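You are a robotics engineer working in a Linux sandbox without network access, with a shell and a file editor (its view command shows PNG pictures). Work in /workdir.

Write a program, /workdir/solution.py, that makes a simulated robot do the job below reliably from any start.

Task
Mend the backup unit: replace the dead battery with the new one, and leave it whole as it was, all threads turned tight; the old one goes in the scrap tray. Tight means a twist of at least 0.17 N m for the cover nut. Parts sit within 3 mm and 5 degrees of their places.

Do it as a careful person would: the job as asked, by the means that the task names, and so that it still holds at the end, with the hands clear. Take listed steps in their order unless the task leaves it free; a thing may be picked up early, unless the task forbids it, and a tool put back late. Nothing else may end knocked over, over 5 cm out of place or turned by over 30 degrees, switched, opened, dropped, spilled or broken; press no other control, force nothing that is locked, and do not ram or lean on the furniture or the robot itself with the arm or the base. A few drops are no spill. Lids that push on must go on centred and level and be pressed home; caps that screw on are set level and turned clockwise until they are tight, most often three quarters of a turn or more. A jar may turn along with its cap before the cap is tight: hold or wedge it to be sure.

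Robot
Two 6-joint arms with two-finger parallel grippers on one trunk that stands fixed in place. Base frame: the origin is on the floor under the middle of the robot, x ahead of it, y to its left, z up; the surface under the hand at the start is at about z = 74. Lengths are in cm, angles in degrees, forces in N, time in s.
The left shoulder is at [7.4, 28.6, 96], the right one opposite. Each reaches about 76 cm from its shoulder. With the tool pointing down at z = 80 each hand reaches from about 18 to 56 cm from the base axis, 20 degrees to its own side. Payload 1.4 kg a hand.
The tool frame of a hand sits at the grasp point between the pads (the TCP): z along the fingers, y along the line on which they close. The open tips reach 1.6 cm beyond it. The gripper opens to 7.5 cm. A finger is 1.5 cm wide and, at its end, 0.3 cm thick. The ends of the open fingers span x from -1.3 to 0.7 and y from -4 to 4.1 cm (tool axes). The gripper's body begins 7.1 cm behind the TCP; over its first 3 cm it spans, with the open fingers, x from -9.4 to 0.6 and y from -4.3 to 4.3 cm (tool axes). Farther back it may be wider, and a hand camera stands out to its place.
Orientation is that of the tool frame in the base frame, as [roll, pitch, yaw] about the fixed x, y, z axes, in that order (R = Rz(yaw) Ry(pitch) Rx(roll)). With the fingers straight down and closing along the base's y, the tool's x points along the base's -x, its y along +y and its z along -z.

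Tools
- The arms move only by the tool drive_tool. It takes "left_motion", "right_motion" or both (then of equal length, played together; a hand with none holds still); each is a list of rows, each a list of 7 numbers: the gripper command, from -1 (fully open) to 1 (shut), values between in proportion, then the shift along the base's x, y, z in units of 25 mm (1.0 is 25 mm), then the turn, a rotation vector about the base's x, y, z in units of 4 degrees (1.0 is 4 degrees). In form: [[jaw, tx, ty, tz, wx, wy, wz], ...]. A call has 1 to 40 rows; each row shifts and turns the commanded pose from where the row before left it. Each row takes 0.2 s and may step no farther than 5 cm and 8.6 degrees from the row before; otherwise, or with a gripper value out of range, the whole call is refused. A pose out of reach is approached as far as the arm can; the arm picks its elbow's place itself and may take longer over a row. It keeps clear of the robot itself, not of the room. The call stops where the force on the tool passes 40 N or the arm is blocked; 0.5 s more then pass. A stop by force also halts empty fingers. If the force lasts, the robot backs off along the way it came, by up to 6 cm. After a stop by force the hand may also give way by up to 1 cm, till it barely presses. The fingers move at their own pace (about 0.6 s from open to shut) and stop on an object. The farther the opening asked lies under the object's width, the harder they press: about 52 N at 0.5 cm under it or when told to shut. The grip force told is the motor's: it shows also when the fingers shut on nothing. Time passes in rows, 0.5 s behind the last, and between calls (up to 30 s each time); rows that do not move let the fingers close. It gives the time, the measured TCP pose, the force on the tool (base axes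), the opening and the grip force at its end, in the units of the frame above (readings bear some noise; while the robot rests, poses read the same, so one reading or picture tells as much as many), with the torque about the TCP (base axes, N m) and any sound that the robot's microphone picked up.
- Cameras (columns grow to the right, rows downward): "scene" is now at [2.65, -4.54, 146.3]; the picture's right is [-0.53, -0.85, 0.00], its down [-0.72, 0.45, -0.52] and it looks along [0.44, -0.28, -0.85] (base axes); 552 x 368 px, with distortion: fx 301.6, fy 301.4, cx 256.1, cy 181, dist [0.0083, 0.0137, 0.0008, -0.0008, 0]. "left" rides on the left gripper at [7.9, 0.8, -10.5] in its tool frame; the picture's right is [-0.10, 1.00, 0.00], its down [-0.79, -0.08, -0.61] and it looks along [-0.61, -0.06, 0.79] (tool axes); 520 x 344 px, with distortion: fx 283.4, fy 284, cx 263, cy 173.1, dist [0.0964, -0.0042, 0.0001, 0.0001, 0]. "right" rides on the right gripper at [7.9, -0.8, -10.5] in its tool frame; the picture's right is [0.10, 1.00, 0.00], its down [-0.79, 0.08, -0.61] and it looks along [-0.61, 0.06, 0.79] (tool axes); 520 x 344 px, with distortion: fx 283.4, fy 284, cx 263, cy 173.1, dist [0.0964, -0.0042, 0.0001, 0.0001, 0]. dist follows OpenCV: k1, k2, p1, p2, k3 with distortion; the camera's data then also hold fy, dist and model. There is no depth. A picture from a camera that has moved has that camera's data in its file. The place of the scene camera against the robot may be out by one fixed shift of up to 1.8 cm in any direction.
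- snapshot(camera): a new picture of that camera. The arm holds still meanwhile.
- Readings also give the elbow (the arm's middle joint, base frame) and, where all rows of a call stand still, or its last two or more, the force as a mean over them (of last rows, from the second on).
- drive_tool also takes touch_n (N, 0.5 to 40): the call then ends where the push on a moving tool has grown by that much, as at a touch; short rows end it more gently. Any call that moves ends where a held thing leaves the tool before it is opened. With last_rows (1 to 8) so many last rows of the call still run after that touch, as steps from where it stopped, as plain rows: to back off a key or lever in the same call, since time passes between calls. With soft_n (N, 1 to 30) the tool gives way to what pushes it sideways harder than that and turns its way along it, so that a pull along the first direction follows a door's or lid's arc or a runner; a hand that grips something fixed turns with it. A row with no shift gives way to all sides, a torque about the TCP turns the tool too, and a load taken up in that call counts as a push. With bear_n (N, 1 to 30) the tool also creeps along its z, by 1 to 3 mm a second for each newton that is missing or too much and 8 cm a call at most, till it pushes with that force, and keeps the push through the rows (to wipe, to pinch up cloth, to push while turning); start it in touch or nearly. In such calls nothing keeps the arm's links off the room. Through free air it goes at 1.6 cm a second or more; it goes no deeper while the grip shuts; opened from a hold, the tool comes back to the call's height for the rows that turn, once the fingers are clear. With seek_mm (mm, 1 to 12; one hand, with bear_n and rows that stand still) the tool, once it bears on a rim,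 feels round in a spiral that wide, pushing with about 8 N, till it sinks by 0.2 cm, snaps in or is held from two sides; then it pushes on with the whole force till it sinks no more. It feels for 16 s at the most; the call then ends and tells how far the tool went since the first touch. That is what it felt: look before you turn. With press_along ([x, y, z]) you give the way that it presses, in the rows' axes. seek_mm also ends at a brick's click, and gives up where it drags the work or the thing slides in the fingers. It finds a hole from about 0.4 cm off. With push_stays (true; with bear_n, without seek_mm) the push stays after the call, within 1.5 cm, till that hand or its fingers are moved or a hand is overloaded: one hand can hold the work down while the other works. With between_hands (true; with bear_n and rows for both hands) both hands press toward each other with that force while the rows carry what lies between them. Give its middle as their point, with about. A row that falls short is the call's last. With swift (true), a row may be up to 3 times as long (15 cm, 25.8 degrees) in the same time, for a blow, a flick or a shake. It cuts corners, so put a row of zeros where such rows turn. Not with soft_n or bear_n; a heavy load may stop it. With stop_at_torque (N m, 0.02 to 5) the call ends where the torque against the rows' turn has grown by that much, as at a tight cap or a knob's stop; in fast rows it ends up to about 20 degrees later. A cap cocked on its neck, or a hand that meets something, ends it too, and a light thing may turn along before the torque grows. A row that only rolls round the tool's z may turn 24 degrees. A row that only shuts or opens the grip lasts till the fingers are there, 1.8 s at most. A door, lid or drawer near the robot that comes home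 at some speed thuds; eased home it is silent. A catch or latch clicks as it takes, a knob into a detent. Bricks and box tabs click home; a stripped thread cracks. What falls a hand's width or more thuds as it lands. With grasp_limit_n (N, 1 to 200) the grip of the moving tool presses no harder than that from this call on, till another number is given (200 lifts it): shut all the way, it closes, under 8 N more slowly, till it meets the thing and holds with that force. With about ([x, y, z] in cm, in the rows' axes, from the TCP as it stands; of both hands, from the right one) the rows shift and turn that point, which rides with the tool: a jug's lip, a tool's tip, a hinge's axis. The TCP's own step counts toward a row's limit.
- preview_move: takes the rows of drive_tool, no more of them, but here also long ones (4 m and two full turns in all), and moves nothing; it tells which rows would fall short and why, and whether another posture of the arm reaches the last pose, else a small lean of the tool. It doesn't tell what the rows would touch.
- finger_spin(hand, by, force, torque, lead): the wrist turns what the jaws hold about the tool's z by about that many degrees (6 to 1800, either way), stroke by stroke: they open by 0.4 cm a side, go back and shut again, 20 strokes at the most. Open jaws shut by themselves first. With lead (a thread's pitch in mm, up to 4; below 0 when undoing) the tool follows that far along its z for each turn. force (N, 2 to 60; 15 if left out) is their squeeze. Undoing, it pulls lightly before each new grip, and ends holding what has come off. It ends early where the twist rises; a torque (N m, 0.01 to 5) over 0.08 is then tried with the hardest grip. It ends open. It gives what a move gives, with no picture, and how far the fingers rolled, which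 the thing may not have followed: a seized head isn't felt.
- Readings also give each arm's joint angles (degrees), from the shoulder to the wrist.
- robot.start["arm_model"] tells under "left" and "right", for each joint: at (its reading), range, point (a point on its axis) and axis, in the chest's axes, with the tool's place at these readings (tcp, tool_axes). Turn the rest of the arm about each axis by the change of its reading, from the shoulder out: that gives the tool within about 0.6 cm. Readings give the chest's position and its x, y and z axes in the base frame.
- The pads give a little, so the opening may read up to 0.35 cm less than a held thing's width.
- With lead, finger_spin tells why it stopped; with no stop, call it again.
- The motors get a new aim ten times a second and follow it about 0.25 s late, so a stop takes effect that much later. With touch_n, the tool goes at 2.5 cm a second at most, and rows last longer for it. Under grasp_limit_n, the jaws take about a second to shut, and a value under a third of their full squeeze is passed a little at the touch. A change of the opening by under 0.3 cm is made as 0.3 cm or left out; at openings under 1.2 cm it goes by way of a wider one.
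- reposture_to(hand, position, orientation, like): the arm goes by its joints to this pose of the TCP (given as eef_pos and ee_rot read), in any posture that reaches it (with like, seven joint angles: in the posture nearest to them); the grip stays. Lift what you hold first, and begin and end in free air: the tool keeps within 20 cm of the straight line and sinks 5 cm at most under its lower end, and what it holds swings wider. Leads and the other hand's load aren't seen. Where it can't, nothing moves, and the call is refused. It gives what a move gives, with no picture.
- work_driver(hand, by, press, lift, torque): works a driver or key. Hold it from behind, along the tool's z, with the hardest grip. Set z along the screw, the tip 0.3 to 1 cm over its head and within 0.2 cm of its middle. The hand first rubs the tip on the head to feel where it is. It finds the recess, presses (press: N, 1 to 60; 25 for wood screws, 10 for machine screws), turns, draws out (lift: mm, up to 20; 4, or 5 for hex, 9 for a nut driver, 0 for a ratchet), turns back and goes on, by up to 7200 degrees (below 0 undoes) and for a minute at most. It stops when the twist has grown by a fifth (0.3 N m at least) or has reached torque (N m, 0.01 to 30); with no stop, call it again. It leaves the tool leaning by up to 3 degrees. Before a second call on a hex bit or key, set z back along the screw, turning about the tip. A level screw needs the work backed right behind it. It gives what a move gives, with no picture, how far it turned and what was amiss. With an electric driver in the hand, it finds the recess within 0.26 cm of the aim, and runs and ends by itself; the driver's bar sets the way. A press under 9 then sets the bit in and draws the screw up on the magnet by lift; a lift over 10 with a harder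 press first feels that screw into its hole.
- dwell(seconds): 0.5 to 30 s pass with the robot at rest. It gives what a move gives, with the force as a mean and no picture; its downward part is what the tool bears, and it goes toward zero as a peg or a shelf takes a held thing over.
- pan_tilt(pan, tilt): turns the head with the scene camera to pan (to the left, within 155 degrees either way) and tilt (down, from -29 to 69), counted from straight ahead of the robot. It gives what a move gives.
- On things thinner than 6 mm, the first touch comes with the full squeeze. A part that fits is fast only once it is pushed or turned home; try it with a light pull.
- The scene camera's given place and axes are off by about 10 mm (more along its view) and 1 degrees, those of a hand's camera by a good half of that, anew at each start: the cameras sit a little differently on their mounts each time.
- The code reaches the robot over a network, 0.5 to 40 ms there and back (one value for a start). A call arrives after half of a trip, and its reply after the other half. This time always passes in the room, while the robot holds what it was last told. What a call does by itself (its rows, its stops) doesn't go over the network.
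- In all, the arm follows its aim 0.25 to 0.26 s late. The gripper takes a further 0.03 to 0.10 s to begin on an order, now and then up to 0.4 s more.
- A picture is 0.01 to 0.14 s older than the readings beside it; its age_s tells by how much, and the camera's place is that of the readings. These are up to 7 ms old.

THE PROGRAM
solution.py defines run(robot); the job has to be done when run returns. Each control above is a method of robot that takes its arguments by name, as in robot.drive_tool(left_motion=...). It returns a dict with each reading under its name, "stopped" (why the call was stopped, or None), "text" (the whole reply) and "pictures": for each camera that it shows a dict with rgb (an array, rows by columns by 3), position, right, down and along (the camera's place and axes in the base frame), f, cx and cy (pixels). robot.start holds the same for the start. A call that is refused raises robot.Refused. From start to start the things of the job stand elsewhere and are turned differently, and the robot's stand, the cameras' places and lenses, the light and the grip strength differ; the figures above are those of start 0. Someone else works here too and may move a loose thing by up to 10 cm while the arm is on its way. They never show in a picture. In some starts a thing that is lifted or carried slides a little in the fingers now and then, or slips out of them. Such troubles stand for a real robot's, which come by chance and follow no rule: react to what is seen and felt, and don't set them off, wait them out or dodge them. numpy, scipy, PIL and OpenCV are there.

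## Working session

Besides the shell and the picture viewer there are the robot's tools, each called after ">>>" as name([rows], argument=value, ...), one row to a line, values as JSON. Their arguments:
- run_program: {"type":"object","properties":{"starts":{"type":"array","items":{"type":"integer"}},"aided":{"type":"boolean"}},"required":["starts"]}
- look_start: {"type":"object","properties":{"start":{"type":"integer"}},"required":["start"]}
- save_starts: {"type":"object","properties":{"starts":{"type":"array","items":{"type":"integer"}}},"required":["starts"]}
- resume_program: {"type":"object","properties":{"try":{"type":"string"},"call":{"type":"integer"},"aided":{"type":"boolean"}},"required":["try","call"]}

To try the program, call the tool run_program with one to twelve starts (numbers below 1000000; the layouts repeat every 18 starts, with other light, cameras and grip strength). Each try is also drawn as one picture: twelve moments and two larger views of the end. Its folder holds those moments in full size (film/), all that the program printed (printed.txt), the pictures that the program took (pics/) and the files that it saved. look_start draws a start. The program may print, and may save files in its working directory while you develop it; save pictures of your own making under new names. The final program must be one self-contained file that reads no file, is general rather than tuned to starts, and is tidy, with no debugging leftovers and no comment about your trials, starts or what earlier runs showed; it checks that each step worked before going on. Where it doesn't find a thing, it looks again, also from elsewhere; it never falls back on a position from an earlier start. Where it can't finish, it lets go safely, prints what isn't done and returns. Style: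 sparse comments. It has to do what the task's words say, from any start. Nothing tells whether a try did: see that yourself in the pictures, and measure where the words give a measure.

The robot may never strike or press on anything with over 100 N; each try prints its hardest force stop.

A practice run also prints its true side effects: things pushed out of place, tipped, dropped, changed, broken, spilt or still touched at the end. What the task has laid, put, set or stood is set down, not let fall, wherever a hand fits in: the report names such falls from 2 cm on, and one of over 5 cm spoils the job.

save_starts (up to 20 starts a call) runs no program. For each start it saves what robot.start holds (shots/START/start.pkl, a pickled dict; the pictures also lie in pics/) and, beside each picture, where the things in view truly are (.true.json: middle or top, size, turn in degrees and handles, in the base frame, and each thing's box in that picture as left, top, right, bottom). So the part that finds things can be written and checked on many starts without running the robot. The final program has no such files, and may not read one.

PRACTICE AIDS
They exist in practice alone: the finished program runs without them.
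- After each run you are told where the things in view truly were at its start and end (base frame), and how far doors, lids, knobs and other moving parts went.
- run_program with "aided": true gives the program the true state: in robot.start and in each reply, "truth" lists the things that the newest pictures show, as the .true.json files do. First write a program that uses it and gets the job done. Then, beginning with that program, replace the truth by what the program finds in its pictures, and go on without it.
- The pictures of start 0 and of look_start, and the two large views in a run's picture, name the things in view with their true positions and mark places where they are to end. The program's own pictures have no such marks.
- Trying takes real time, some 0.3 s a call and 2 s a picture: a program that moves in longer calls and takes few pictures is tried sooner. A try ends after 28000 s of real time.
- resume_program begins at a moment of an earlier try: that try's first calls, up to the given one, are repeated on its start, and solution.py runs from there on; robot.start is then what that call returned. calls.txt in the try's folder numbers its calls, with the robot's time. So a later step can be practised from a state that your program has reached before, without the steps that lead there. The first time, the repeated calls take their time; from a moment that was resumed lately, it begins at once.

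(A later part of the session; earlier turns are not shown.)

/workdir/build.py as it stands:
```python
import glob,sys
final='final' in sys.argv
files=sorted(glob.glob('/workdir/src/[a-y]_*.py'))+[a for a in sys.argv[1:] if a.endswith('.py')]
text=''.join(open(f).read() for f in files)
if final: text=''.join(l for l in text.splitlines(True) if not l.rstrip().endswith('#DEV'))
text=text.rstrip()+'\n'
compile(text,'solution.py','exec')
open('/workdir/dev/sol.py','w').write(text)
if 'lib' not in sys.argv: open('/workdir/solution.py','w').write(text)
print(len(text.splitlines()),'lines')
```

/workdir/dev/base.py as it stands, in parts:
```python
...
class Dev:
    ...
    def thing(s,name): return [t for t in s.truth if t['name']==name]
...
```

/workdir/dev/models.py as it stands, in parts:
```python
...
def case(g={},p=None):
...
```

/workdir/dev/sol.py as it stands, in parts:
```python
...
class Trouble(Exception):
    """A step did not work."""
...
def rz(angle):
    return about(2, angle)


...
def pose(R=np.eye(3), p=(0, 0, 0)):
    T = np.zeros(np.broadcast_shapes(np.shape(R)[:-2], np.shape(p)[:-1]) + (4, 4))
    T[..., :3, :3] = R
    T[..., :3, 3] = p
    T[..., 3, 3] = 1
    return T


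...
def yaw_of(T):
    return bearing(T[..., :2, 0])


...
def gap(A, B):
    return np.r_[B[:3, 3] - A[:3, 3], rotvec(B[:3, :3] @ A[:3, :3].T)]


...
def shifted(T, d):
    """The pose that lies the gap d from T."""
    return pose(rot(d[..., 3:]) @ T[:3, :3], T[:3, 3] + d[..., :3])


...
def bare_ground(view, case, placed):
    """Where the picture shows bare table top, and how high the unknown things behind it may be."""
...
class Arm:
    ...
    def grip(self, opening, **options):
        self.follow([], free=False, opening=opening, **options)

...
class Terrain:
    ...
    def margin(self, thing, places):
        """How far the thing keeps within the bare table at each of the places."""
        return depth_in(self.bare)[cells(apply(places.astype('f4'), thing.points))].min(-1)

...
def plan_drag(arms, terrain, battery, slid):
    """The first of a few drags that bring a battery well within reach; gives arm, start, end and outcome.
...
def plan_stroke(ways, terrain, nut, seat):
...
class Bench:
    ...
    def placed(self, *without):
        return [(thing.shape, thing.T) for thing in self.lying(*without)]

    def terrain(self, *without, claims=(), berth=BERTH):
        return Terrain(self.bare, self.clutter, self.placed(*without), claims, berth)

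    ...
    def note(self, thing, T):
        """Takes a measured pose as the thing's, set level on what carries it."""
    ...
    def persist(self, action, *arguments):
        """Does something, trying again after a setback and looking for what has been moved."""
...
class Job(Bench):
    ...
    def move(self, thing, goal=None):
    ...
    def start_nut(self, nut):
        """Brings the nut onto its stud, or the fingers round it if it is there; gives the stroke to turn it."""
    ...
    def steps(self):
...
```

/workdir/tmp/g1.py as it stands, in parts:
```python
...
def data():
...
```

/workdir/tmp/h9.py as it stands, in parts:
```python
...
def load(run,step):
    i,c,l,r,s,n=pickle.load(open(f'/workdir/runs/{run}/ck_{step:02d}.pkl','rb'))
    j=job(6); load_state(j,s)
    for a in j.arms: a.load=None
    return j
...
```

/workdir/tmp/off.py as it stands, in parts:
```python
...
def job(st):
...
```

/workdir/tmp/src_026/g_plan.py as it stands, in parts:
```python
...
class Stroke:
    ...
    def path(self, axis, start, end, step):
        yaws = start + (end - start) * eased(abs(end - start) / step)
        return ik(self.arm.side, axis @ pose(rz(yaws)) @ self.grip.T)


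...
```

```bash
cd /workdir; python build.py; cd tmp; cat > ps.py <<'EOF'
# offline dry run of the planner with noise: python ps.py seed mover part/parts
from g1 import *
import sol, sys, collections
LOG=[]
sol.log=lambda *a:LOG.append(' '.join(str(x) for x in a))
class Dry(Job):
    def jitter(s,T,k=1): return pose(p=np.r_[s.rng.normal(0,.3*k,2),0])@T@pose(rz(s.rng.normal(0,1.0*k)))
    def moved(s,thing):
        if thing is s.victim and not thing.inside and thing.T is not None:
            s.victim=None; ter=s.terrain(thing)
            for _ in range(100):
                T=pose(p=rz(s.rng.uniform(0,360))@[s.rng.uniform(4,10),0,0])@thing.T
                if ter.margin(thing,T[None])[0]>.5: thing.T=T; LOG.append(f'MOVED {thing.name} {T[:2,3].round()} {yaw_of(T):.0f}'); s.was=LOG[-1]; raise Trouble('moved')
    def carry(s,thing,leg,goal):
        if not leg.arm.load: s.moved(thing)
        s.legs+=1; s.leans.append(leg.grip.lean); leg.arm.load=None; thing.claims=[]
        if leg.final and goal is s.case: thing.inside=True; s.note(s.case,s.jitter(s.case.T,.3))
        else: thing.inside=False; s.note(thing,s.jitter(leg.target))
    def draw_nearer(s):
        s.drags+=1; after=plan_drag(s.arms,s.terrain(s.new),s.new,())[3]
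        s.new.T=s.jitter(shifted(s.new.T,.8*gap(s.new.T,after)),1.5)
    def unscrew(s,nut):
        st=plan_stroke(itertools.product(s.arms,nut.grips),s.terrain(nut),nut,nut.T)
        nut.inside=False; st.arm.load,st.arm.hold=nut,st.grip; s.move(nut)
    def take(s,thing,arm,grip): s.moved(thing); raise StopIteration
    def screw(s,nut):
        try: s.start_nut(nut)
        except StopIteration: nut.inside=True; s.note(s.case,s.case.T)
    def survey(s): pass
    def withdraw(s,*a): pass
if not os.path.exists('ps_data.pkl'):
    D=[]
    for st,v,j in data():
        r=[d for d in sorted(glob.glob(f'/workdir/runs/*_start{st}')) if os.path.exists(d+'/ck_01.pkl') and os.path.exists(d+'/snap001.pkl')][-1]
        s=pickle.load(open(r+'/ck_01.pkl','rb'))[4]
        if 'base' in s['_arms'][0]: D.append((st,[t.T for t in j.things],[(a['offset'],a['base']) for a in s['_arms']],bare_ground(v,j.case.T,j.placed())))
    pickle.dump(D,open('ps_data.pkl','wb'))
def dry(d,seed,mover):
    st,Ts,arms,ground=d; j=job(st%18); j.__class__=Dry; LOG.clear()
    for t,T in zip(j.things,Ts): t.T=T
    for a,(o,b) in zip(j.arms,arms): a.offset,a.base=o,b
    j.bare,j.clutter=ground[0].copy(),ground[1]; j.rng=np.random.default_rng([seed,st]); j.legs=j.drags=0; j.leans=[]; j.was=''
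    j.victim=[j.new,j.new,j.cover,j.bar,j.bridge,*j.nuts][j.rng.integers(7)] if mover else None
    for name,*step in j.steps():
        try: j.persist(*step)
        except Trouble as e: return j,f'FAIL {name}: {e} {j.was}'
    return j,''
if __name__=='__main__':
    seed,mover=int(sys.argv[1]),int(sys.argv[2]); a,b=map(int,sys.argv[3].split('/')); n=0
    for d in pickle.load(open('ps_data.pkl','rb'))[a::b]:
        t=time.time(); j,out=dry(d,seed,mover)
        print(d[0],d[0]%18,'legs',j.legs,'drags',j.drags,'leans',*j.leans,'t%.0f'%(time.time()-t),out,flush=True)
EOF
python ps.py 0 0 0/1000; (OMP_NUM_THREADS=1 timeout 560 python ps.py 0 0 0/2 > ps0.txt 2>&1 & OMP_NUM_THREADS=1 timeout 560 python ps.py 0 0 1/2 > ps1.txt 2>&1; wait); cat ps0.txt ps1.txt | sort -k2,2n | awk '/FAIL/ || c[$2]++<2'; cat ps0.txt ps1.txt | wc -l
```

```text
2130 lines
18 0 legs 10 drags 0 leans 38 15 24 32 8 10 10 8 32 24 t2 
144 0 legs 10 drags 0 leans 38 15 24 32 8 10 10 8 32 24 t1 
162 0 legs 10 drags 0 leans 38 15 24 32 8 10 10 8 32 24 t2 
145 1 legs 11 drags 0 leans 40 15 15 32 16 8 40 10 8 16 32 t10 
163 1 legs 11 drags 0 leans 40 15 15 40 16 8 40 10 8 16 40 t11 
146 2 legs 11 drags 0 leans 40 15 15 24 32 8 20 10 8 32 24 t6 
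38 2 legs 11 drags 0 leans 40 15 15 24 32 8 20 10 0 32 24 t6 
129 3 legs 12 drags 1 leans 30 15 30 40 24 16 20 48 20 16 24 40 t12 
147 3 legs 12 drags 1 leans 40 15 30 48 24 16 20 48 20 16 24 48 t13 
112 4 legs 11 drags 0 leans 40 15 15 32 24 8 20 10 8 24 32 t8 
130 4 legs 11 drags 0 leans 40 15 15 32 24 8 20 10 8 24 32 t8 
113 5 legs 12 drags 0 leans 55 15 15 48 24 8 20 20 20 8 24 48 t7 
131 5 legs 12 drags 0 leans 55 15 15 40 16 16 20 20 20 16 16 40 t8 
114 6 legs 12 drags 0 leans 60 30 15 48 24 16 20 10 10 16 24 48 t8 
132 6 legs 12 drags 0 leans 60 30 15 48 24 16 20 20 20 16 24 48 t8 
115 7 legs 11 drags 0 leans 60 15 30 24 16 16 40 20 16 16 24 t9 
151 7 legs 11 drags 0 leans 60 15 30 24 16 16 48 20 16 16 24 t8 
134 8 legs 12 drags 0 leans 40 15 38 32 24 24 40 20 8 24 16 32 t11 
152 8 legs 11 drags 0 leans 40 15 38 32 24 24 40 20 24 24 32 t9 
117 9 legs 12 drags 0 leans 40 15 15 40 16 8 20 20 10 8 16 40 t9 
135 9 legs 12 drags 0 leans 48 15 15 40 32 16 20 30 10 16 32 40 t9 
118 10 legs 11 drags 0 leans 15 38 15 24 32 16 20 10 16 32 24 t7 
136 10 legs 11 drags 0 leans 15 38 15 24 32 16 20 10 16 32 24 t6 
119 11 legs 11 drags 0 leans 15 15 40 16 8 10 10 40 8 16 40 t8 
137 11 legs 11 drags 0 leans 15 15 40 16 8 10 10 40 8 16 32 t9 
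138 12 legs 12 drags 0 leans 48 15 30 24 24 16 20 30 20 16 24 24 t10 
156 12 legs 12 drags 0 leans 48 15 30 24 32 16 20 30 20 16 32 24 t9 
139 13 legs 12 drags 0 leans 40 15 15 32 32 24 30 40 10 24 32 32 t8 
157 13 legs 12 drags 0 leans 40 15 15 24 8 8 30 40 10 8 8 24 t9 
104 14 legs 12 drags 2 leans 60 30 15 40 40 24 20 55 20 24 40 40 t9 
122 14 legs 12 drags 2 leans 60 30 15 40 40 24 30 30 20 24 40 40 t9 
105 15 legs 11 drags 0 leans 48 15 15 40 8 8 40 10 8 8 40 t7 
141 15 legs 11 drags 0 leans 48 15 15 40 8 8 40 10 8 8 40 t7 
142 16 legs 11 drags 0 leans 15 15 15 32 16 8 40 20 8 16 40 t8 
160 16 legs 11 drags 0 leans 30 15 15 40 32 8 40 20 8 32 40 t9 
143 17 legs 12 drags 1 leans 55 15 15 40 16 16 40 20 10 16 24 40 t10 
161 17 legs 12 drags 1 leans 55 15 15 40 24 16 40 20 10 16 24 40 t10 
77
```

```bash
cd /workdir; wc -l src/*.py solution.py; ls runs | tail -5; cat build.py
```

```text
   220 src/a_geometry.py
   386 src/c_vision.py
   159 src/d_parts.py
    95 src/e_ground.py
   221 src/f_arm.py
   243 src/g_plan.py
   349 src/h_bench.py
   457 src/i_job.py
  2130 solution.py
  4260 total
066_start163
066_start168
066_start169
067_start160
068_start160
import glob,sys
final='final' in sys.argv
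files=sorted(glob.glob('/workdir/src/[a-y]_*.py'))+[a for a in sys.argv[1:] if a.endswith('.py')]
text=''.join(open(f).read() for f in files)
if final: text=''.join(l for l in text.splitlines(True) if not l.rstrip().endswith('#DEV'))
text=text.rstrip()+'\n'
compile(text,'solution.py','exec')
open('/workdir/dev/sol.py','w').write(text)
if 'lib' not in sys.argv: open('/workdir/solution.py','w').write(text)
print(len(text.splitlines()),'lines')
```

```bash
cd /workdir; cat src/i_job.py
```

```text
# ---------------------------------------------------------------- handling the parts

TIGHT = 0.4  # N m as read, well over what the job asks plus the joints' friction
SEARCH = [(0, 0)] * 3 + [r * rz(137.5 * k)[:2, 0] for k, r in enumerate(0.1 * np.sqrt(np.arange(1, 14)))]
SLIPS = [((0.25, 0.06, 0.25, 0.7, 2.5, 1), 1.15), ((0.9, 0.08, 0.9, 1, 3, 1.5), 1), ((0.5, 0.08, 0.5, 1, 10, 1.5), 1)]


class Job(Bench):
    slid = ()  # the directions in which a drag has failed

    def holder(self, thing):
        return next((arm for arm in self.arms if arm.load is thing), None)

    def gauge(self, arm, view):
        """Measures how the load lies in the hand: as before, shifted, or tilted between the pads."""
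        self.check_load(arm)
        thing, supposed, others, found = arm.load, arm.T @ inv(arm.hold.T), self.placed(), []
        for spread, favour in [((0.6, 0.6, 0.6, 10, 3, 3), 1)] if arm.hold.skew else SLIPS:
            match = view.track(thing.shape, supposed, spread, others, arm.T)
            change = untwist(inv(arm.T) @ match.T @ arm.hold.T) / [0.9, 1, 0.9, 9, 10, 9]
            likeness = max(view.likeness(thing.shape, match.T, others), 0.05)
            found.append((favour * match.fit * match.count * likeness * np.exp(-0.03 * change @ change), match))
            keep_track(view, self, 'gauge', thing, supposed, spread, self.placed(), arm.T, match)  #DEV
        match = max(found, key=lambda f: f[0])[1]
        log('gauge', thing.name, 'fit', match.fit, match.count, 'in tool', untwist(inv(arm.T) @ match.T @ arm.hold.T), 'width', arm.width, np.array([f[0] for f in found]))  #DEV
        if match.fit > 0.48:
            arm.hold.T = inv(match.T) @ arm.T

    def reach(self, thing, arm, grip):
        """Brings the open fingers round the thing; gives its measured pose."""
        planned_for = thing.T
        arm.grip(grip.opening)
        self.swing(arm, raised(planned_for @ grip.T, HOVER))
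        seen = self.see(thing, arm.look())
        if norm(gap(planned_for, seen)[:2]) > 2:
            raise Trouble(f'the {thing.name} has moved')
        if thing.shape is NUT and not thing.inside:
            seen = pose(arm.T[:3, :3] @ grip.T[:3, :3].T, seen[:3, 3])
        T = seen @ grip.T
        if min(arm.room(T), arm.room(raised(T, HOVER))) < 1:
            thing.shun(grip)
            raise Trouble(f'the {thing.name} is out of reach')
        if norm(gap(arm.T, T)[:2]) > 0.25:
            arm.line(raised(T, HOVER - 0.7))
        arm.settle(T, 0.15)
        log('reach', thing.name, gap(arm.T, T))  #DEV
        if norm(gap(arm.T, T)[:3]) > 0.6:
            arm.line(raised(T, HOVER))
            thing.shun(grip)
            raise Trouble(f'the fingers are held off the {thing.name}')
        return seen

    def close(self, thing, arm, grip, force=200):
        arm.grip(0, grasp_limit_n=force)
        log('closed', arm.width, gap(thing.T @ grip.T, arm.T))  #DEV
        if not -0.4 < arm.width - grip.width < 0.4 + abs(grip.skew) / 20:
            log('bad width', arm.width)  #DEV
            arm.grip(grip.opening)
            arm.line(raised(arm.T, HOVER))
            if thing.inside:
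                self.check_seat(thing, arm)
            thing.shun(grip)
            raise Trouble(f'the {thing.name} was missed')

    def take(self, thing, arm, grip):
        seen = self.reach(thing, arm, grip)
        self.close(thing, arm, grip)
        self.lift(thing, arm, grip, seen)

    def lift(self, thing, arm, grip, seen):
        height = thing.lift if thing.inside or thing.astray else HOVER
        arm.load, arm.hold, arm.weight = thing, copy.copy(grip), thing.weight
        thing.inside = thing.astray = False
        above = raised(seen @ grip.T, height)
        arm.line(above, step=0.8, free=False)
        log('lift', thing.name, gap(arm.T, above), arm.reading('contact_force'))  #DEV
        if grip.skew and arm.width < grip.width + 0.15:  # the pads have turned it square to them
            arm.hold.T = pose(rx(-grip.skew) @ grip.T[:3, :3], grip.T[:3, 3] * [1, 0, 1])
        self.gauge(arm, arm.look())

    def let_go(self, arm, height):
        thing, grip = arm.load, arm.hold
        thing.T, thing.claims = arm.T @ inv(grip.T), []
        arm.load, arm.weight = None, 0.0
        arm.relax()
        arm.grip(grip.opening)
        if grip.roll:  # the lower finger lies under it
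            arm.line(pose(p=4.5 * thing.T[:3, :3] @ grip.up) @ arm.T, step=0.6, free=False)
            thing.astray = True
        arm.line(raised(arm.T, height), step=1)

    def put(self, arm, target, on=None):
        """Sets the load down at the target, on the table or on a thing."""
        thing = arm.load
        self.swing(arm, raised(target @ arm.hold.T, HOVER))
        view = arm.look()
        self.gauge(arm, view)
        if on:
            self.confirm(on, view)
        T = target @ arm.hold.T
        if min(arm.room(T), arm.room(raised(T, HOVER))) < 0.5:
            raise Trouble(f'the place for the {thing.name} is out of reach')
        arm.line(raised(T, 0.7), step=1)
        for depth in np.arange(0.2, 3, 0.6):
            arm.line(raised(T, -depth), step=0.3, push=2 + thing.weight / 2)
            log('put', thing.name, depth, gap(T, arm.T), arm.reading('contact_force'))  #DEV
            if arm.T[2, 3] > T[2, 3] - depth:
                break
        self.check_load(arm)
        if arm.T[2, 3] > T[2, 3] + 1.5:
            arm.line(raised(T, HOVER + 1))
            self.bare[cells(apply(target, thing.points))] = False
            raise Elsewhere(on) if on else Trouble(f'something lies under the {thing.name}')
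        self.let_go(arm, HOVER)
        if thing.astray:
            return self.find(thing, [thing.T[:3, 3]], 15)
        self.note(thing, thing.T)
        try:
            self.see(thing, arm.look())
        except Elsewhere:
            self.inspect(thing)

    def insert(self, arm, turn=0.0):
        """Brings the load into its guides in the unit; gives the pose of its seat."""
        thing, spin = arm.load, pose(rz(turn))
        self.swing(arm, raised(self.case.T @ thing.seat @ spin @ arm.hold.T, thing.lift))
        seat = self.case.T @ thing.seat @ spin
        point = inv(arm.hold.T)[:3, 3]

        def over(height, shift=(0, 0)):
            return pose(p=[*shift, height]) @ seat @ arm.hold.T

        def offset():
            return gap(seat, arm.T @ inv(arm.hold.T))

        def measure():
            view = arm.look()
            self.gauge(arm, view)
            return seat if thing is self.cover else self.see(self.case, view) @ thing.seat @ spin

        def entered():
            return offset()[2] < thing.entry - 0.35 and norm(offset()[:2]) < 0.6

        drift, seat = np.zeros(2), measure()
        for k, shift in enumerate(SEARCH):
            if min(arm.room(over(0)), arm.room(over(thing.entry + 1))) < 0.5:
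                raise Trouble(f'the seat of the {thing.name} is out of reach')
            arm.line(over(thing.entry + 0.9, shift), step=1)
            if k % 3 == 0:
                seat = measure()
            for _ in range(4):
                arm.nudge(over(thing.entry + 0.5, shift), point)
                log('nudged', offset())  #DEV
                if norm(offset()[:2] - shift) < 0.05:
                    break
            log('above', thing.name, k, shift, offset())  #DEV
            arm.line(over(thing.entry - 0.5, shift - drift), step=0.3, push=1)
            log('landed', offset(), arm.reading('contact_force'))  #DEV
            if not entered():
                drift = np.clip(drift + 0.7 * (offset()[:2] - shift), -0.3, 0.3)
                ring = [r * rz(60 * i)[:2, 0] for i, r in enumerate([*np.linspace(0.05, 0.25, 12), 0.15, 0])]
                arm.follow(arm.ik(np.array([over(thing.entry - 0.4, shift + s) for s in ring])), push=1)
                log('rubbed', offset(), arm.reading('contact_force'))  #DEV
            self.check_load(arm)
            if entered():
                return pose(p=[*offset()[:2], 0]) @ seat
            if offset()[2] > thing.entry + 0.9:
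                break
            if offset()[2] < thing.entry - 0.2:
                arm.line(over(thing.entry + 0.5, offset()[:2]), step=1, free=False)
        arm.line(over(thing.lift, offset()[:2]), step=1, free=False)
        raise Trouble(f'the {thing.name} does not go in')

    def fit(self, arm):
        thing = arm.load
        T = self.insert(arm) @ arm.hold.T
        arm.line(raised(T, 0.2), step=0.4, push=1)
        for push in (3, 6, 11) if thing is self.bridge else (3, 6):
            arm.line(T, push=push + thing.weight / 2)
            log('press', thing.name, push, gap(T, arm.T), arm.reading('contact_force'))  #DEV
        self.check_load(arm)
        if arm.T[2, 3] > T[2, 3] + 0.35:
            arm.line(raised(T, thing.lift), step=1, free=False)
            raise Trouble(f'the {thing.name} does not go home')
        self.let_go(arm, HOVER)
        thing.inside = True
        self.note(self.case, self.case.T)
        self.check_seat(thing, arm)

    def check_seat(self, thing, arm):
        """Raises unless the part, just let go, is seen to sit in its place."""
        for T in [None, *self.viewpoints(arm, thing.T[:3, 3], 10, 2)]:
            if T is not None:
                self.try_swing(arm, T)
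            view, seat = arm.look(), self.case.T @ thing.seat
            with contextlib.suppress(Elsewhere):
                seat = self.see(self.case, view) @ thing.seat
            match = view.track(thing.shape, seat, (0.3, 0.3, 0.3, 2, 2, 2), self.placed(thing))
            log('seat', thing.name, match.fit, untwist(inv(seat) @ match.T))  #DEV
            keep_track(view, self, 'seat', thing, seat, (0.3, 0.3, 0.3, 2, 2, 2), self.placed(thing), seat, match)  #DEV
            if match.fit > 0.4 and sits(untwist(inv(seat) @ match.T)):
                return
        thing.inside, thing.astray = False, True
        raise Elsewhere(thing)

    def plan(self, thing, goal, without=()):
        """A route to the goal: the unit, the tray or, with None, a spot on the table."""
        arm = self.holder(thing)
        claims = [claim for other in self.things if other is not thing for claim in other.claims]
        for kept_free, berth in [(claims, BERTH)] * bool(claims) + [([], BERTH), ([], NARROW_BERTH)]:
            terrain = self.terrain(thing, *without, claims=kept_free, berth=berth)
            if goal is self.case:
                goals, costs = (self.case.T @ thing.seat)[None], np.zeros(1)
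            elif goal is self.tray:
                goals, costs = tray_spots(self.tray.T)
            else:
                goals, costs = terrain.spots(thing)
                costs = costs + norm(goals[:, :2, 3] - self.case.T[:2, 3]) / 30
            seated = goal is self.case and Terrain(self.bare, self.clutter, [(CASE, self.case.T)] + [
                (t.shape, t.T) for t in self.lying(thing, self.case) if not t.inside or thing is not self.new])
            route = plan_route(self.arms, terrain, thing, goals, costs, seated, goal is not None, arm and (arm, arm.hold))
            log('route', thing.name, show_route(route))  #DEV
            if route:
                break
        return route

    def carry(self, thing, leg, goal):
        arm, fitting = leg.arm, leg.final and goal is self.case
        blind = fitting and thing is self.cover  # the cover in the hand hides the unit
        if not arm.load:
            if blind:
                self.swing(arm, raised(leg.target @ leg.grip.T, HOVER))
                self.see(self.case, arm.look())
            self.take(thing, arm, leg.grip)
            if leg.grip.skew:  # how it has come to lie in the hand calls for a new plan
                return
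        if not fitting:
            return self.put(arm, leg.target, goal if leg.final else None)
        try:
            self.fit(arm)
        except Trouble as trouble:
            if not arm.load:
                raise
            log('TROUBLE in fit', trouble)  #DEV
            self.recover(trouble)
            thing.shun(leg.grip)
            self.move(thing)
            raise Trouble(f'the {thing.name} is not fitted') from trouble

    def arrived(self, thing, goal):
        if self.holder(thing) or thing.inside:
            return False
        return tray_margin(inv(goal.T) @ thing.T) > -0.8 if goal is self.tray else not (goal or thing.astray)

    def move(self, thing, goal=None):
        for _ in range(8):
            if self.arrived(thing, goal):
                return
            route = self.plan(thing, goal)
            if route:
                self.carry(thing, route[0], goal)
                if route[0].final and goal is self.case:
                    return
            elif thing is self.new and not self.holder(thing) and not thing.inside:
                self.draw_nearer()
            else:
                break
        raise Trouble(f'there is no way to move the {thing.name}')

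    def drag(self, arm, seen, start, end):
        """Drags the new battery by a pad pressed on its top, in stretches too short for the pad to slip off."""
        battery, pad = self.new, [0, DRAG_OPENING / 2 * np.sign(start[2, 1]), 1.6]
        way, length, led = unit(gap(start, end)[:3]), norm(gap(start, end)[:3]), 0.0
        push = 8 + 2 * (way @ seen[:3, 0]) ** 2
        arm.settle(raised(start, 0.7), 0.3)
        arm.line(start, step=0.3, push=7)
        log('pushed', push, gap(start, arm.T), arm.reading('contact_force'))  #DEV
        while led < length + 1.5 and gap(arm.T, end)[:3] @ way > 0.4:
            before, at = arm.T, apply(inv(seen) @ arm.T, pad)[:2]
            stretch = min(1.2, *([4.55, 1.85] - at * np.sign(way @ seen[:3, :2])))
            led += stretch
            T = pose(p=led * way) @ start
            if stretch < 0.35 or arm.room(T) < 0:
                break
            if not arm.line(T, step=0.3, push=push, pull=0.4 * push * way[:2]):
                push = max(push - 2, 6)
            log('pushed', at, led, gap(T, arm.T)[:3], arm.reading('contact_force'))  #DEV
            battery.T = battery.T @ dragged(at, 0.7 * gap(before, arm.T)[:3] @ seen[:3, :3])
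            try:
                seen = self.see(battery, arm.look())
            except Elsewhere:
                break
        arm.relax()
        if arm.T[2, 3] < start[2, 3] - 0.9:  # a fingertip that leans on the mat catches in it
            tip = pose(p=apply(arm.T, np.multiply(pad, [1, -1, 1])))
            arm.line(tip @ pose(rot(20 * unit(np.cross(UP, arm.T[:3, 2])))) @ inv(tip) @ arm.T, step=1, free=False)
        arm.line(raised(arm.T, HOVER + 1), step=1)

    def draw_nearer(self):
        battery, planned_for = self.new, self.new.T
        arm, start, end, after = plan_drag(self.arms, self.terrain(battery), battery, self.slid)
        log('push', arm.name, start[:3, 3], end[:3, 3], arm.ik(start).round(), 'expect', after[:2, 3], yaw_of(after))  #DEV
        arm.grip(DRAG_OPENING)
        self.swing(arm, raised(start, HOVER))
        seen = self.see(battery, arm.look())
        if norm(untwist(inv(planned_for) @ battery.T) / [1, 1, 1, 5, 5, 5]) < 1.2:
            self.drag(arm, seen, *seen @ inv(planned_for) @ [start, end])
        arm.grip(7.5)
        self.persist(self.inspect, battery)
        log('pushed to', battery.T[:2, 3], yaw_of(battery.T))  #DEV
        if norm(gap(planned_for, battery.T)[:2]) < norm(gap(planned_for, after)[:2]) / 3:
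            self.slid += (unit(gap(start, end)[:3]),)

    def prepare(self):
        """Brings the new battery within one carry of the unit, and keeps room for the big moves."""
        removed = (*self.nuts, self.cover, self.bar, self.bridge)
        for _ in range(14):
            route = self.plan(self.new, self.case)
            if self.holder(self.new) and len(route) < 2:
                self.move(self.new)
            elif len(route) > 1:
                self.carry(self.new, route[0], self.case)
            elif route := route or self.plan(self.new, self.case, removed):
                break
            else:
                self.draw_nearer()
        else:
            raise Trouble('the new battery is out of reach')
        self.new.claims = [leg.claim(self.new) for leg in route]
        for thing, goal, without in ((self.dead, self.tray, removed), (self.cover, None, self.nuts)):
            thing.claims = [leg.claim(thing) for leg in self.plan(thing, goal, without)]

    def unscrew(self, nut):
        if nut.inside:
            stroke = plan_stroke(itertools.product(self.arms, nut.grips), self.terrain(nut), nut, nut.T)
            arm, grip, span = stroke.arm, stroke.grip, stroke.high - stroke.low
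            log('stroke', arm.name, grip.lean, stroke.low, stroke.high, stroke.best)  #DEV
            stroke.axis = self.reach(nut, arm, grip.turned(stroke.low))
            for turned in range(span, 12 * 360, span):
                self.close(nut, arm, grip, 40)
                start, end = arm.T[2, 3], stroke.at(stroke.high)
                stroke.turn(stroke.high, 12, push=-2.5)
                log('undo', turned, gap(end, arm.T), arm.reading('contact_force'), arm.reading('torque'), arm.width)  #DEV
                if (arm.T[2, 3] > start + 0.3 or turned > 5.5 * 360) and all(arm.pulls(end, height) for height in (1, 2)):
                    break
                stroke.let_go()
                stroke.axis = raised(stroke.axis, PITCH * span / 360 * (turned < 6.5 * 360))
                stroke.turn(stroke.low, 20)
                log('back', gap(stroke.at(stroke.low), arm.T))  #DEV
            else:
                arm.line(raised(arm.T, HOVER))
                raise Trouble(f'the {nut.name} does not come off')
            self.lift(nut, arm, grip, stroke.axis @ pose(rz(stroke.high)))
        self.move(nut)

    def start_nut(self, nut):
        """Brings the nut onto its stud, or the fingers round it if it is there; gives the stroke to turn it."""
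        terrain, arm, yaws = self.terrain(nut), self.holder(nut), np.arange(0, 360, 15)
        ways = [(arm, arm.hold)] if arm else list(itertools.product(self.arms, nut.grips))
        if not arm and not nut.inside:
            places = nut.T @ pose(rz(yaws))
            efforts = {(a, g): terrain.effort(a, places @ g.T, g.opening, HOVER) for a, g in ways}
            ways = [way for way in ways if efforts[way].min() < np.inf]
        stroke = plan_stroke(ways, terrain, nut, self.case.T @ nut.seat)
        arm, grip = stroke.arm, stroke.grip
        log('stroke', arm.name, grip.lean, stroke.low, stroke.high, stroke.best)  #DEV
        if nut.inside:
            stroke.axis = self.reach(nut, arm, grip.turned(stroke.best))
            return stroke
        if not arm.load:
            nut.T = places[efforts[arm, grip].argmin()]
            self.take(nut, arm, grip)
        stroke.axis, stroke.grip = raised(self.insert(arm, stroke.best) @ pose(rz(-stroke.best)), 0.5), arm.hold
        arm.load, arm.weight, nut.inside = None, 0.0, True
        self.note(self.case, self.case.T)
        return stroke

    def wrench(self, nut, stroke):
        """Gives a nut that has run down small further turns; tells whether it bears the full twist."""
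        arm, start = stroke.arm, np.clip(stroke.best + 20, stroke.low + 40, stroke.high)
        stroke.turn(start, 20)
        self.close(nut, arm, stroke.grip, 38)
        for yaw in start - np.arange(3, 46, 3):
            stroke.turn(yaw, 2, push=2.5)
            log('wrench', start - yaw, start - stroke.yaw(), arm.reading('torque'), arm.width)  #DEV
            tight = arm.reading('torque')[2] > TIGHT
            if tight:
                break
        stroke.let_go()
        return tight

    def screw(self, nut):
        if nut.astray:
            self.move(nut)
        stroke = self.start_nut(nut)
        arm, turned, stops, tight = stroke.arm, 0, 0, False
        while not tight and turned < 9 * 360 and stops < 6:
            self.close(nut, arm, stroke.grip, 30)
            start = stroke.yaw()
            stopped = not stroke.turn(stroke.low, 12, push=2.5, stop_at_torque=0.3) or arm.reading('torque')[2] > 0.3
            log('do', turned, stopped, False, gap(stroke.at(stroke.yaw()), arm.T), arm.reading('contact_force'), arm.reading('torque'), arm.width)  #DEV
            gain = max(start - stroke.yaw(), 20)
            turned, stops = turned + gain, stops + stopped
            stroke.let_go()
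            stroke.grip = next(grip for grip in nut.grips if grip.lean == stroke.grip.lean)
            stroke.axis = raised(stroke.axis, -PITCH * gain / 360 * (turned < 6.5 * 360))
            tight = stopped and self.wrench(nut, stroke)
            if not tight:
                stroke.turn(stroke.high, 20)
        arm.line(raised(arm.T, HOVER), step=1)
        try:
            self.check_seat(nut, arm)
        except Elsewhere as trouble:
            self.recover(trouble)
            self.unscrew(nut)
            raise Trouble(f'the {nut.name} does not run down') from trouble
        if not tight:
            raise Trouble(f'the {nut.name} does not get tight')

    def stand_down(self):
        """Sets down whatever is held and takes the hands away."""
        for arm in self.arms:
            with contextlib.suppress(Trouble, Stuck):
                if arm.load:
                    self.move(arm.load)
            with contextlib.suppress(Trouble, Stuck):
                if arm.load:
                    arm.line(raised(arm.T, TABLE - (arm.T @ inv(arm.hold.T))[2, 3]), step=1, free=False, touch_n=10)
                    self.let_go(arm, HOVER)
                self.withdraw(arm)

    def steps(self):
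        return [('find the things', self.survey),
                ('bring the new battery within reach', self.prepare),
                *((f'take off the {nut.name}', self.unscrew, nut) for nut in self.nuts),
                *((f'take off the {part.name}', self.move, part) for part in (self.cover, self.bar, self.bridge)),
                ('put the dead battery in the scrap tray', self.move, self.dead, self.tray),
                *((f'fit the {part.name}', self.move, part, self.case)
                  for part in (self.new, self.bridge, self.bar, self.cover)),
                *((f'tighten the {nut.name}', self.screw, nut) for nut in self.nuts),
                ('clear the hands', self.withdraw, *self.arms)]


def run(robot):
    job = Job(robot)
    steps = job.steps()
    first = restore(job, globals())  #DEV
    for i, (_, *step) in enumerate(steps):
        if i < first: continue  #DEV
        checkpoint(job, i, _)  #DEV
        try:
            job.persist(*step)
        except (Trouble, Stuck) as trouble:
            job.stand_down()
            print(f'Stopped: {trouble}. Not done: ' + '; '.join(name for name, *_ in steps[i:]) + '.')
            return
    print('The battery is replaced and the unit is closed.')
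```

```bash
cd /workdir; python build.py; cd tmp; (OMP_NUM_THREADS=1 nohup python ps.py 1 1 0/1 > ps_m1.txt 2>&1 &) ; sleep 20; cat ps_m1.txt | head
```

```text
2130 lines
18 0 legs 10 drags 0 leans 38 15 24 32 8 10 10 8 32 24 t2 
19 1 legs 11 drags 0 leans 48 15 15 40 16 8 40 10 8 16 40 t14 
```

>>> run_program(starts=[170,171,172,173,174,175,176,177,178,179,180,181], aided=true)

```text
start 170: the program ran to its end; ended at 1179 s after 661 calls; force stops 0; side effects: none; picture: runs/069_start170/film.png
truly, at the start (base frame, cm): backup unit case middle [53.0, 13.8, 78.9], turned -66.0 degrees; new battery middle [59.2, -5.5, 76.8], turned -91.0 degrees; backup unit cover middle [53.0, 13.8, 81.5], turned -66.0 degrees; cover nut middle [47.3, 19.1, 83.6], turned -66.0 degrees; cover nut middle [53.1, 5.9, 83.6], turned -66.0 degrees; scrap tray top [44.8, -17.2, 74.4], turned -86.0 degrees; scrap tray middle [44.8, -17.2, 75.7], turned -86.0 degrees
truly, at the end (base frame, cm): backup unit case middle [52.9, 13.8, 78.9], turned -67.0 degrees; backup unit cover middle [52.8, 13.8, 81.5], turned -67.0 degrees; cover nut middle [47.2, 19.2, 83.6], turned -17.0 degrees; cover nut middle [52.9, 5.9, 83.6], turned -170.0 degrees; dead battery middle [40.6, -17.3, 77.2], turned -86.0 degrees; scrap tray top [44.8, -17.3, 74.4], turned -86.0 degrees; folded orange t-shirt middle [50.7, -47.7, 76.9], turned -89.0 degrees; folded orange t-shirt middle [52.5, -48.4, 74.9], turned -91.0 degrees
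The battery is replaced and the unit is closed.

start 171: the program ran to its end; ended at 1075 s after 577 calls; force stops 0; side effects: none; picture: runs/069_start171/film.png
truly, at the start (base frame, cm): backup unit case middle [47.5, 28.3, 78.9], turned -134.0 degrees; new battery middle [66.1, -9.1, 76.8], turned -129.0 degrees; backup unit cover middle [47.5, 28.3, 81.5], turned -134.0 degrees; cover nut middle [50.4, 35.6, 83.6], turned -134.0 degrees; cover nut middle [40.3, 25.3, 83.6], turned -134.0 degrees; scrap tray top [60.4, -26.3, 74.4], turned -84.0 degrees
truly, at the end (base frame, cm): backup unit case middle [47.5, 28.3, 78.9], turned -135.0 degrees; backup unit cover middle [47.4, 28.3, 81.5], turned -134.0 degrees; cover nut middle [50.4, 35.6, 83.6], turned -116.0 degrees; cover nut middle [40.2, 25.4, 83.6], turned -87.0 degrees; dead battery middle [59.6, -26.5, 77.2], turned 6.0 degrees
The battery is replaced and the unit is closed.

start 172: the program ran to its end; ended at 1144 s after 618 calls; force stops 0; side effects: none; picture: runs/069_start172/film.png
truly, at the start (base frame, cm): backup unit case middle [53.8, 20.4, 78.9], turned -148.0 degrees; new battery middle [59.6, 0.3, 76.8], turned -72.0 degrees; backup unit cover middle [53.8, 20.4, 81.5], turned -148.0 degrees; cover nut middle [58.3, 26.8, 83.6], turned -148.0 degrees; cover nut middle [46.1, 19.2, 83.6], turned -148.0 degrees; scrap tray top [42.3, -15.9, 74.4], turned -84.0 degrees; scrap tray middle [42.3, -15.9, 75.7], turned -84.0 degrees
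truly, at the end (base frame, cm): backup unit case middle [53.7, 20.5, 78.9], turned -148.0 degrees; backup unit cover middle [53.5, 20.5, 81.5], turned -148.0 degrees; cover nut middle [58.2, 26.9, 83.6], turned 103.0 degrees; cover nut middle [46.0, 19.3, 83.6], turned -76.0 degrees; dead battery middle [38.0, -16.4, 77.2], turned 97.0 degrees; folded orange t-shirt middle [50.7, -42.7, 76.9], turned -89.0 degrees; folded orange t-shirt middle [52.5, -43.4, 74.9], turned -91.0 degrees
The battery is replaced and the unit is closed.

start 173: the program ran to its end; ended at 1024 s after 542 calls; force stops 0; side effects: none; picture: runs/069_start173/film.png
truly, at the start (base frame, cm): backup unit case middle [42.2, 29.3, 78.9], turned -112.0 degrees; new battery middle [54.7, -5.0, 76.8], turned 151.0 degrees; backup unit cover middle [42.2, 29.3, 81.5], turned -112.0 degrees; cover nut middle [42.0, 37.1, 83.6], turned -112.0 degrees; cover nut middle [36.6, 23.8, 83.6], turned -112.0 degrees; scrap tray top [47.3, -23.1, 74.4], turned -67.0 degrees; scrap tray middle [47.3, -23.1, 75.7], turned -67.0 degrees; folded orange t-shirt middle [45.7, -52.7, 76.9], turned -89.0 degrees; folded orange t-shirt middle [47.5, -53.4, 74.9], turned -91.0 degrees; screen cloth middle [48.2, 65.2, 74.3], its own corners [[38.7, 54.5, 74.3], [58.4, 55.6, 74.3], [57.3, 75.4, 74.3], [37.6, 74.3, 74.3]], 100% lying open; orange t-shirt middle [77.7, -48.4, 78.8], its own corners (two of the hem, then the upper outer ends) [[68.3, -49.2, 74.8], [78.7, -46.4, 74.6], [69.7, -61.3, 75.6], [70.8, -42.4, 74.5]], the middle of its top edge [88.8, -51.6, 74.8], 12% lying open
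truly, at the end (base frame, cm): backup unit case middle [42.1, 29.3, 78.9], turned -113.0 degrees; backup unit cover middle [42.0, 29.3, 81.5], turned -113.0 degrees; cover nut middle [42.0, 37.1, 83.6], turned 21.0 degrees; cover nut middle [36.5, 23.8, 83.6], turned -72.0 degrees; dead battery middle [46.3, -23.3, 77.2], turned -157.0 degrees; folded orange t-shirt middle [45.7, -52.7, 76.9], turned -89.0 degrees; folded orange t-shirt middle [47.5, -53.4, 74.9], turned -91.0 degrees; screen cloth middle [48.2, 65.2, 74.3], its own corners [[38.7, 54.5, 74.3], [58.4, 55.6, 74.3], [57.3, 75.4, 74.3], [37.6, 74.3, 74.3]], 100% lying open
The battery is replaced and the unit is closed.

start 174: the program ran to its end; ended at 1090 s after 607 calls; force stops 0; side effects: none; picture: runs/069_start174/film.png
truly, at the start (base frame, cm): backup unit case middle [48.0, 23.2, 78.9], turned -36.0 degrees; new battery middle [59.6, -4.9, 76.8], turned -94.0 degrees; backup unit cover middle [48.0, 23.2, 81.5], turned -36.0 degrees; cover nut middle [40.3, 25.0, 83.6], turned -36.0 degrees; cover nut middle [52.0, 16.5, 83.6], turned -36.0 degrees; scrap tray top [50.7, -20.4, 74.4], turned -96.0 degrees; scrap tray middle [50.7, -20.4, 75.7], turned -96.0 degrees
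truly, at the end (base frame, cm): backup unit case middle [47.9, 23.2, 78.9], turned -36.0 degrees; backup unit cover middle [48.0, 23.2, 81.5], turned -36.0 degrees; cover nut middle [40.3, 25.0, 83.6], turned 0.0 degrees; cover nut middle [51.9, 16.4, 83.6], turned -96.0 degrees; dead battery middle [50.3, -20.5, 77.2], turned -6.0 degrees; folded orange t-shirt middle [50.7, -47.7, 76.9], turned -89.0 degrees; folded orange t-shirt middle [52.5, -48.4, 74.9], turned -91.0 degrees
The battery is replaced and the unit is closed.

start 175: the program ran to its end; ended at 1113 s after 605 calls; force stops 0; side effects: none; picture: runs/069_start175/film.png
truly, at the start (base frame, cm): backup unit case middle [50.9, 18.8, 78.9], turned -74.0 degrees; new battery middle [68.5, 0.2, 76.8], turned -119.0 degrees; backup unit cover middle [50.9, 18.8, 81.5], turned -74.0 degrees; cover nut middle [45.9, 24.8, 83.6], turned -74.0 degrees; cover nut middle [49.9, 11.0, 83.6], turned -74.0 degrees; scrap tray top [60.0, -21.7, 74.4], turned -92.0 degrees; scrap tray middle [60.0, -21.7, 75.7], turned -92.0 degrees
truly, at the end (base frame, cm): backup unit case middle [50.8, 18.7, 78.9], turned -74.0 degrees; backup unit cover middle [50.7, 18.8, 81.5], turned -74.0 degrees; cover nut middle [45.8, 24.8, 83.6], turned -14.0 degrees; cover nut middle [49.8, 11.0, 83.6], turned 150.0 degrees; dead battery middle [59.6, -21.5, 77.2], turned 179.0 degrees; scrap tray top [60.0, -21.7, 74.4], turned -92.0 degrees
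The battery is replaced and the unit is closed.

start 176: the program ran to its end; ended at 1169 s after 695 calls; force stops 0; side effects: none; picture: runs/069_start176/film.png
truly, at the start (base frame, cm): backup unit case middle [55.3, 17.8, 78.9], turned -112.0 degrees; new battery middle [73.0, -1.5, 76.8], turned -92.0 degrees; backup unit cover middle [55.3, 17.8, 81.5], turned -112.0 degrees; cover nut middle [55.1, 25.6, 83.6], turned -112.0 degrees; cover nut middle [49.7, 12.3, 83.6], turned -112.0 degrees; scrap tray top [63.1, -17.1, 74.4], turned -88.0 degrees
truly, at the end (base frame, cm): backup unit case middle [55.2, 17.8, 78.9], turned -112.0 degrees; backup unit cover middle [55.1, 17.8, 81.5], turned -112.0 degrees; cover nut middle [55.0, 25.6, 83.6], turned 155.0 degrees; cover nut middle [49.7, 12.2, 83.6], turned -151.0 degrees; dead battery middle [61.4, -16.2, 77.2], turned 153.0 degrees
The battery is replaced and the unit is closed.

start 177: the program ran to its end; ended at 1045 s after 563 calls; force stops 0; side effects: none; picture: runs/069_start177/film.png
truly, at the start (base frame, cm): backup unit case middle [46.5, 18.6, 78.9], turned -97.0 degrees; new battery middle [69.4, 9.7, 76.8], turned -44.0 degrees; backup unit cover middle [46.5, 18.6, 81.5], turned -97.0 degrees; cover nut middle [44.3, 26.1, 83.6], turned -97.0 degrees; cover nut middle [42.5, 11.8, 83.6], turned -97.0 degrees; scrap tray top [66.8, -13.0, 74.4], turned -50.0 degrees
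truly, at the end (base frame, cm): backup unit case middle [46.5, 18.6, 78.9], turned -97.0 degrees; backup unit cover middle [46.4, 18.5, 81.5], turned -97.0 degrees; cover nut middle [44.4, 26.1, 83.6], turned -25.0 degrees; cover nut middle [42.5, 11.8, 83.6], turned 42.0 degrees; dead battery middle [66.1, -12.9, 77.2], turned -140.0 degrees; scrap tray top [66.8, -13.0, 74.4], turned -50.0 degrees; screen cloth middle [9.2, 59.0, 74.3], its own corners [[10.1, 44.7, 74.3], [23.2, 59.4, 74.3], [8.4, 72.7, 74.3], [-4.7, 57.9, 74.3]], 100% lying open; screwdriver middle [29.3, 74.2, 75.1], turned -135.0 degrees
The battery is replaced and the unit is closed.

start 178: the program ran to its end; ended at 981 s after 519 calls; force stops 0; side effects: none; picture: runs/069_start178/film.png
truly, at the start (base frame, cm): backup unit case middle [48.7, 30.8, 78.9], turned -122.0 degrees; new battery middle [63.7, -7.1, 76.8], turned -77.0 degrees; backup unit cover middle [48.7, 30.8, 81.5], turned -122.0 degrees; cover nut middle [49.9, 38.5, 83.6], turned -122.0 degrees; cover nut middle [42.2, 26.4, 83.6], turned -122.0 degrees; scrap tray top [47.1, -17.4, 74.4], turned -99.0 degrees; scrap tray middle [47.1, -17.4, 75.7], turned -99.0 degrees; folded orange t-shirt middle [55.7, -47.7, 76.9], turned -89.0 degrees; folded orange t-shirt middle [57.5, -48.4, 74.9], turned -91.0 degrees
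truly, at the end (base frame, cm): backup unit case middle [48.7, 30.8, 78.9], turned -122.0 degrees; backup unit cover middle [48.5, 30.8, 81.5], turned -123.0 degrees; cover nut middle [49.9, 38.5, 83.6], turned -60.0 degrees; cover nut middle [42.2, 26.4, 83.6], turned -75.0 degrees; dead battery middle [46.7, -17.6, 77.2], turned 151.0 degrees
The battery is replaced and the unit is closed.

start 179: the program ran to its end; ended at 1087 s after 592 calls; force stops 0; side effects: none; picture: runs/069_start179/film.png
truly, at the start (base frame, cm): backup unit case middle [52.5, 19.7, 78.9], turned -72.0 degrees; new battery middle [71.9, -8.2, 76.8], turned 147.0 degrees; backup unit cover middle [52.5, 19.7, 81.5], turned -72.0 degrees; cover nut middle [47.3, 25.6, 83.6], turned -72.0 degrees; cover nut middle [51.7, 11.9, 83.6], turned -72.0 degrees; scrap tray top [53.6, -26.1, 74.4], turned -88.0 degrees; scrap tray middle [53.6, -26.1, 75.7], turned -88.0 degrees
truly, at the end (base frame, cm): backup unit case middle [52.4, 19.7, 78.9], turned -73.0 degrees; backup unit cover middle [52.3, 19.8, 81.5], turned -73.0 degrees; cover nut middle [47.3, 25.7, 83.6], turned -25.0 degrees; cover nut middle [51.6, 11.9, 83.6], turned -77.0 degrees; dead battery middle [52.9, -25.9, 77.2], turned 1.0 degrees
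The battery is replaced and the unit is closed.

start 180: the program ran to its end; ended at 1142 s after 657 calls; force stops 0; side effects: none; picture: runs/069_start180/film.png
truly, at the start (base frame, cm): backup unit case middle [49.4, -6.7, 78.9], turned -157.0 degrees; new battery middle [31.5, -49.3, 76.8], turned 148.0 degrees; backup unit cover middle [49.4, -6.7, 81.5], turned -157.0 degrees; cover nut middle [54.8, -1.0, 83.6], turned -157.0 degrees; cover nut middle [41.6, -6.6, 83.6], turned -157.0 degrees; scrap tray middle [14.4, -50.8, 75.7], turned -140.0 degrees; backup unit leaflet middle [47.0, -58.8, 87.3], turned -135.0 degrees
truly, at the end (base frame, cm): backup unit case middle [49.4, -6.6, 78.9], turned -157.0 degrees; new battery middle [48.5, -4.7, 77.6], turned -157.0 degrees; clamp bar middle [48.1, -3.8, 81.2], turned -157.0 degrees; backup unit cover middle [49.3, -6.6, 81.5], turned -157.0 degrees; contact bridge middle [49.8, -7.6, 80.3], turned -157.0 degrees; cover nut middle [54.8, -1.0, 83.6], turned 168.0 degrees; cover nut middle [41.5, -6.5, 83.6], turned -39.0 degrees; dead battery middle [14.3, -50.5, 77.2], turned 131.0 degrees; scrap tray middle [14.4, -50.8, 75.7], turned -140.0 degrees; backup unit leaflet middle [47.0, -58.8, 87.3], turned -135.0 degrees; folded orange t-shirt middle [-4.9, -69.6, 76.9], turned -134.0 degrees; folded orange t-shirt middle [-4.1, -71.3, 74.9], turned -136.0 degrees
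The battery is replaced and the unit is closed.

start 181: the program ran to its end; ended at 1057 s after 584 calls; force stops 0; side effects: none; picture: runs/069_start181/film.png
truly, at the start (base frame, cm): backup unit case middle [49.9, 37.2, 78.9], turned -91.0 degrees; new battery middle [58.3, 1.0, 76.8], turned -102.0 degrees; backup unit cover middle [49.9, 37.2, 81.5], turned -91.0 degrees; cover nut middle [47.0, 44.4, 83.6], turned -91.0 degrees; cover nut middle [46.7, 30.0, 83.6], turned -91.0 degrees; scrap tray top [50.8, -18.9, 74.4], turned -72.0 degrees; scrap tray middle [50.8, -18.9, 75.7], turned -72.0 degrees
truly, at the end (base frame, cm): backup unit case middle [50.0, 37.1, 78.9], turned -91.0 degrees; backup unit cover middle [49.9, 37.0, 81.5], turned -91.0 degrees; cover nut middle [47.0, 44.4, 83.6], turned -88.0 degrees; cover nut middle [46.8, 30.0, 83.6], turned -26.0 degrees; dead battery middle [46.0, -20.1, 77.2], turned 119.0 degrees; scrap tray top [50.8, -18.9, 74.4], turned -72.0 degrees; folded orange t-shirt middle [50.7, -47.7, 76.9], turned -89.0 degrees; folded orange t-shirt middle [52.5, -48.4, 74.9], turned -91.0 degrees
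The battery is replaced and the unit is closed.
```

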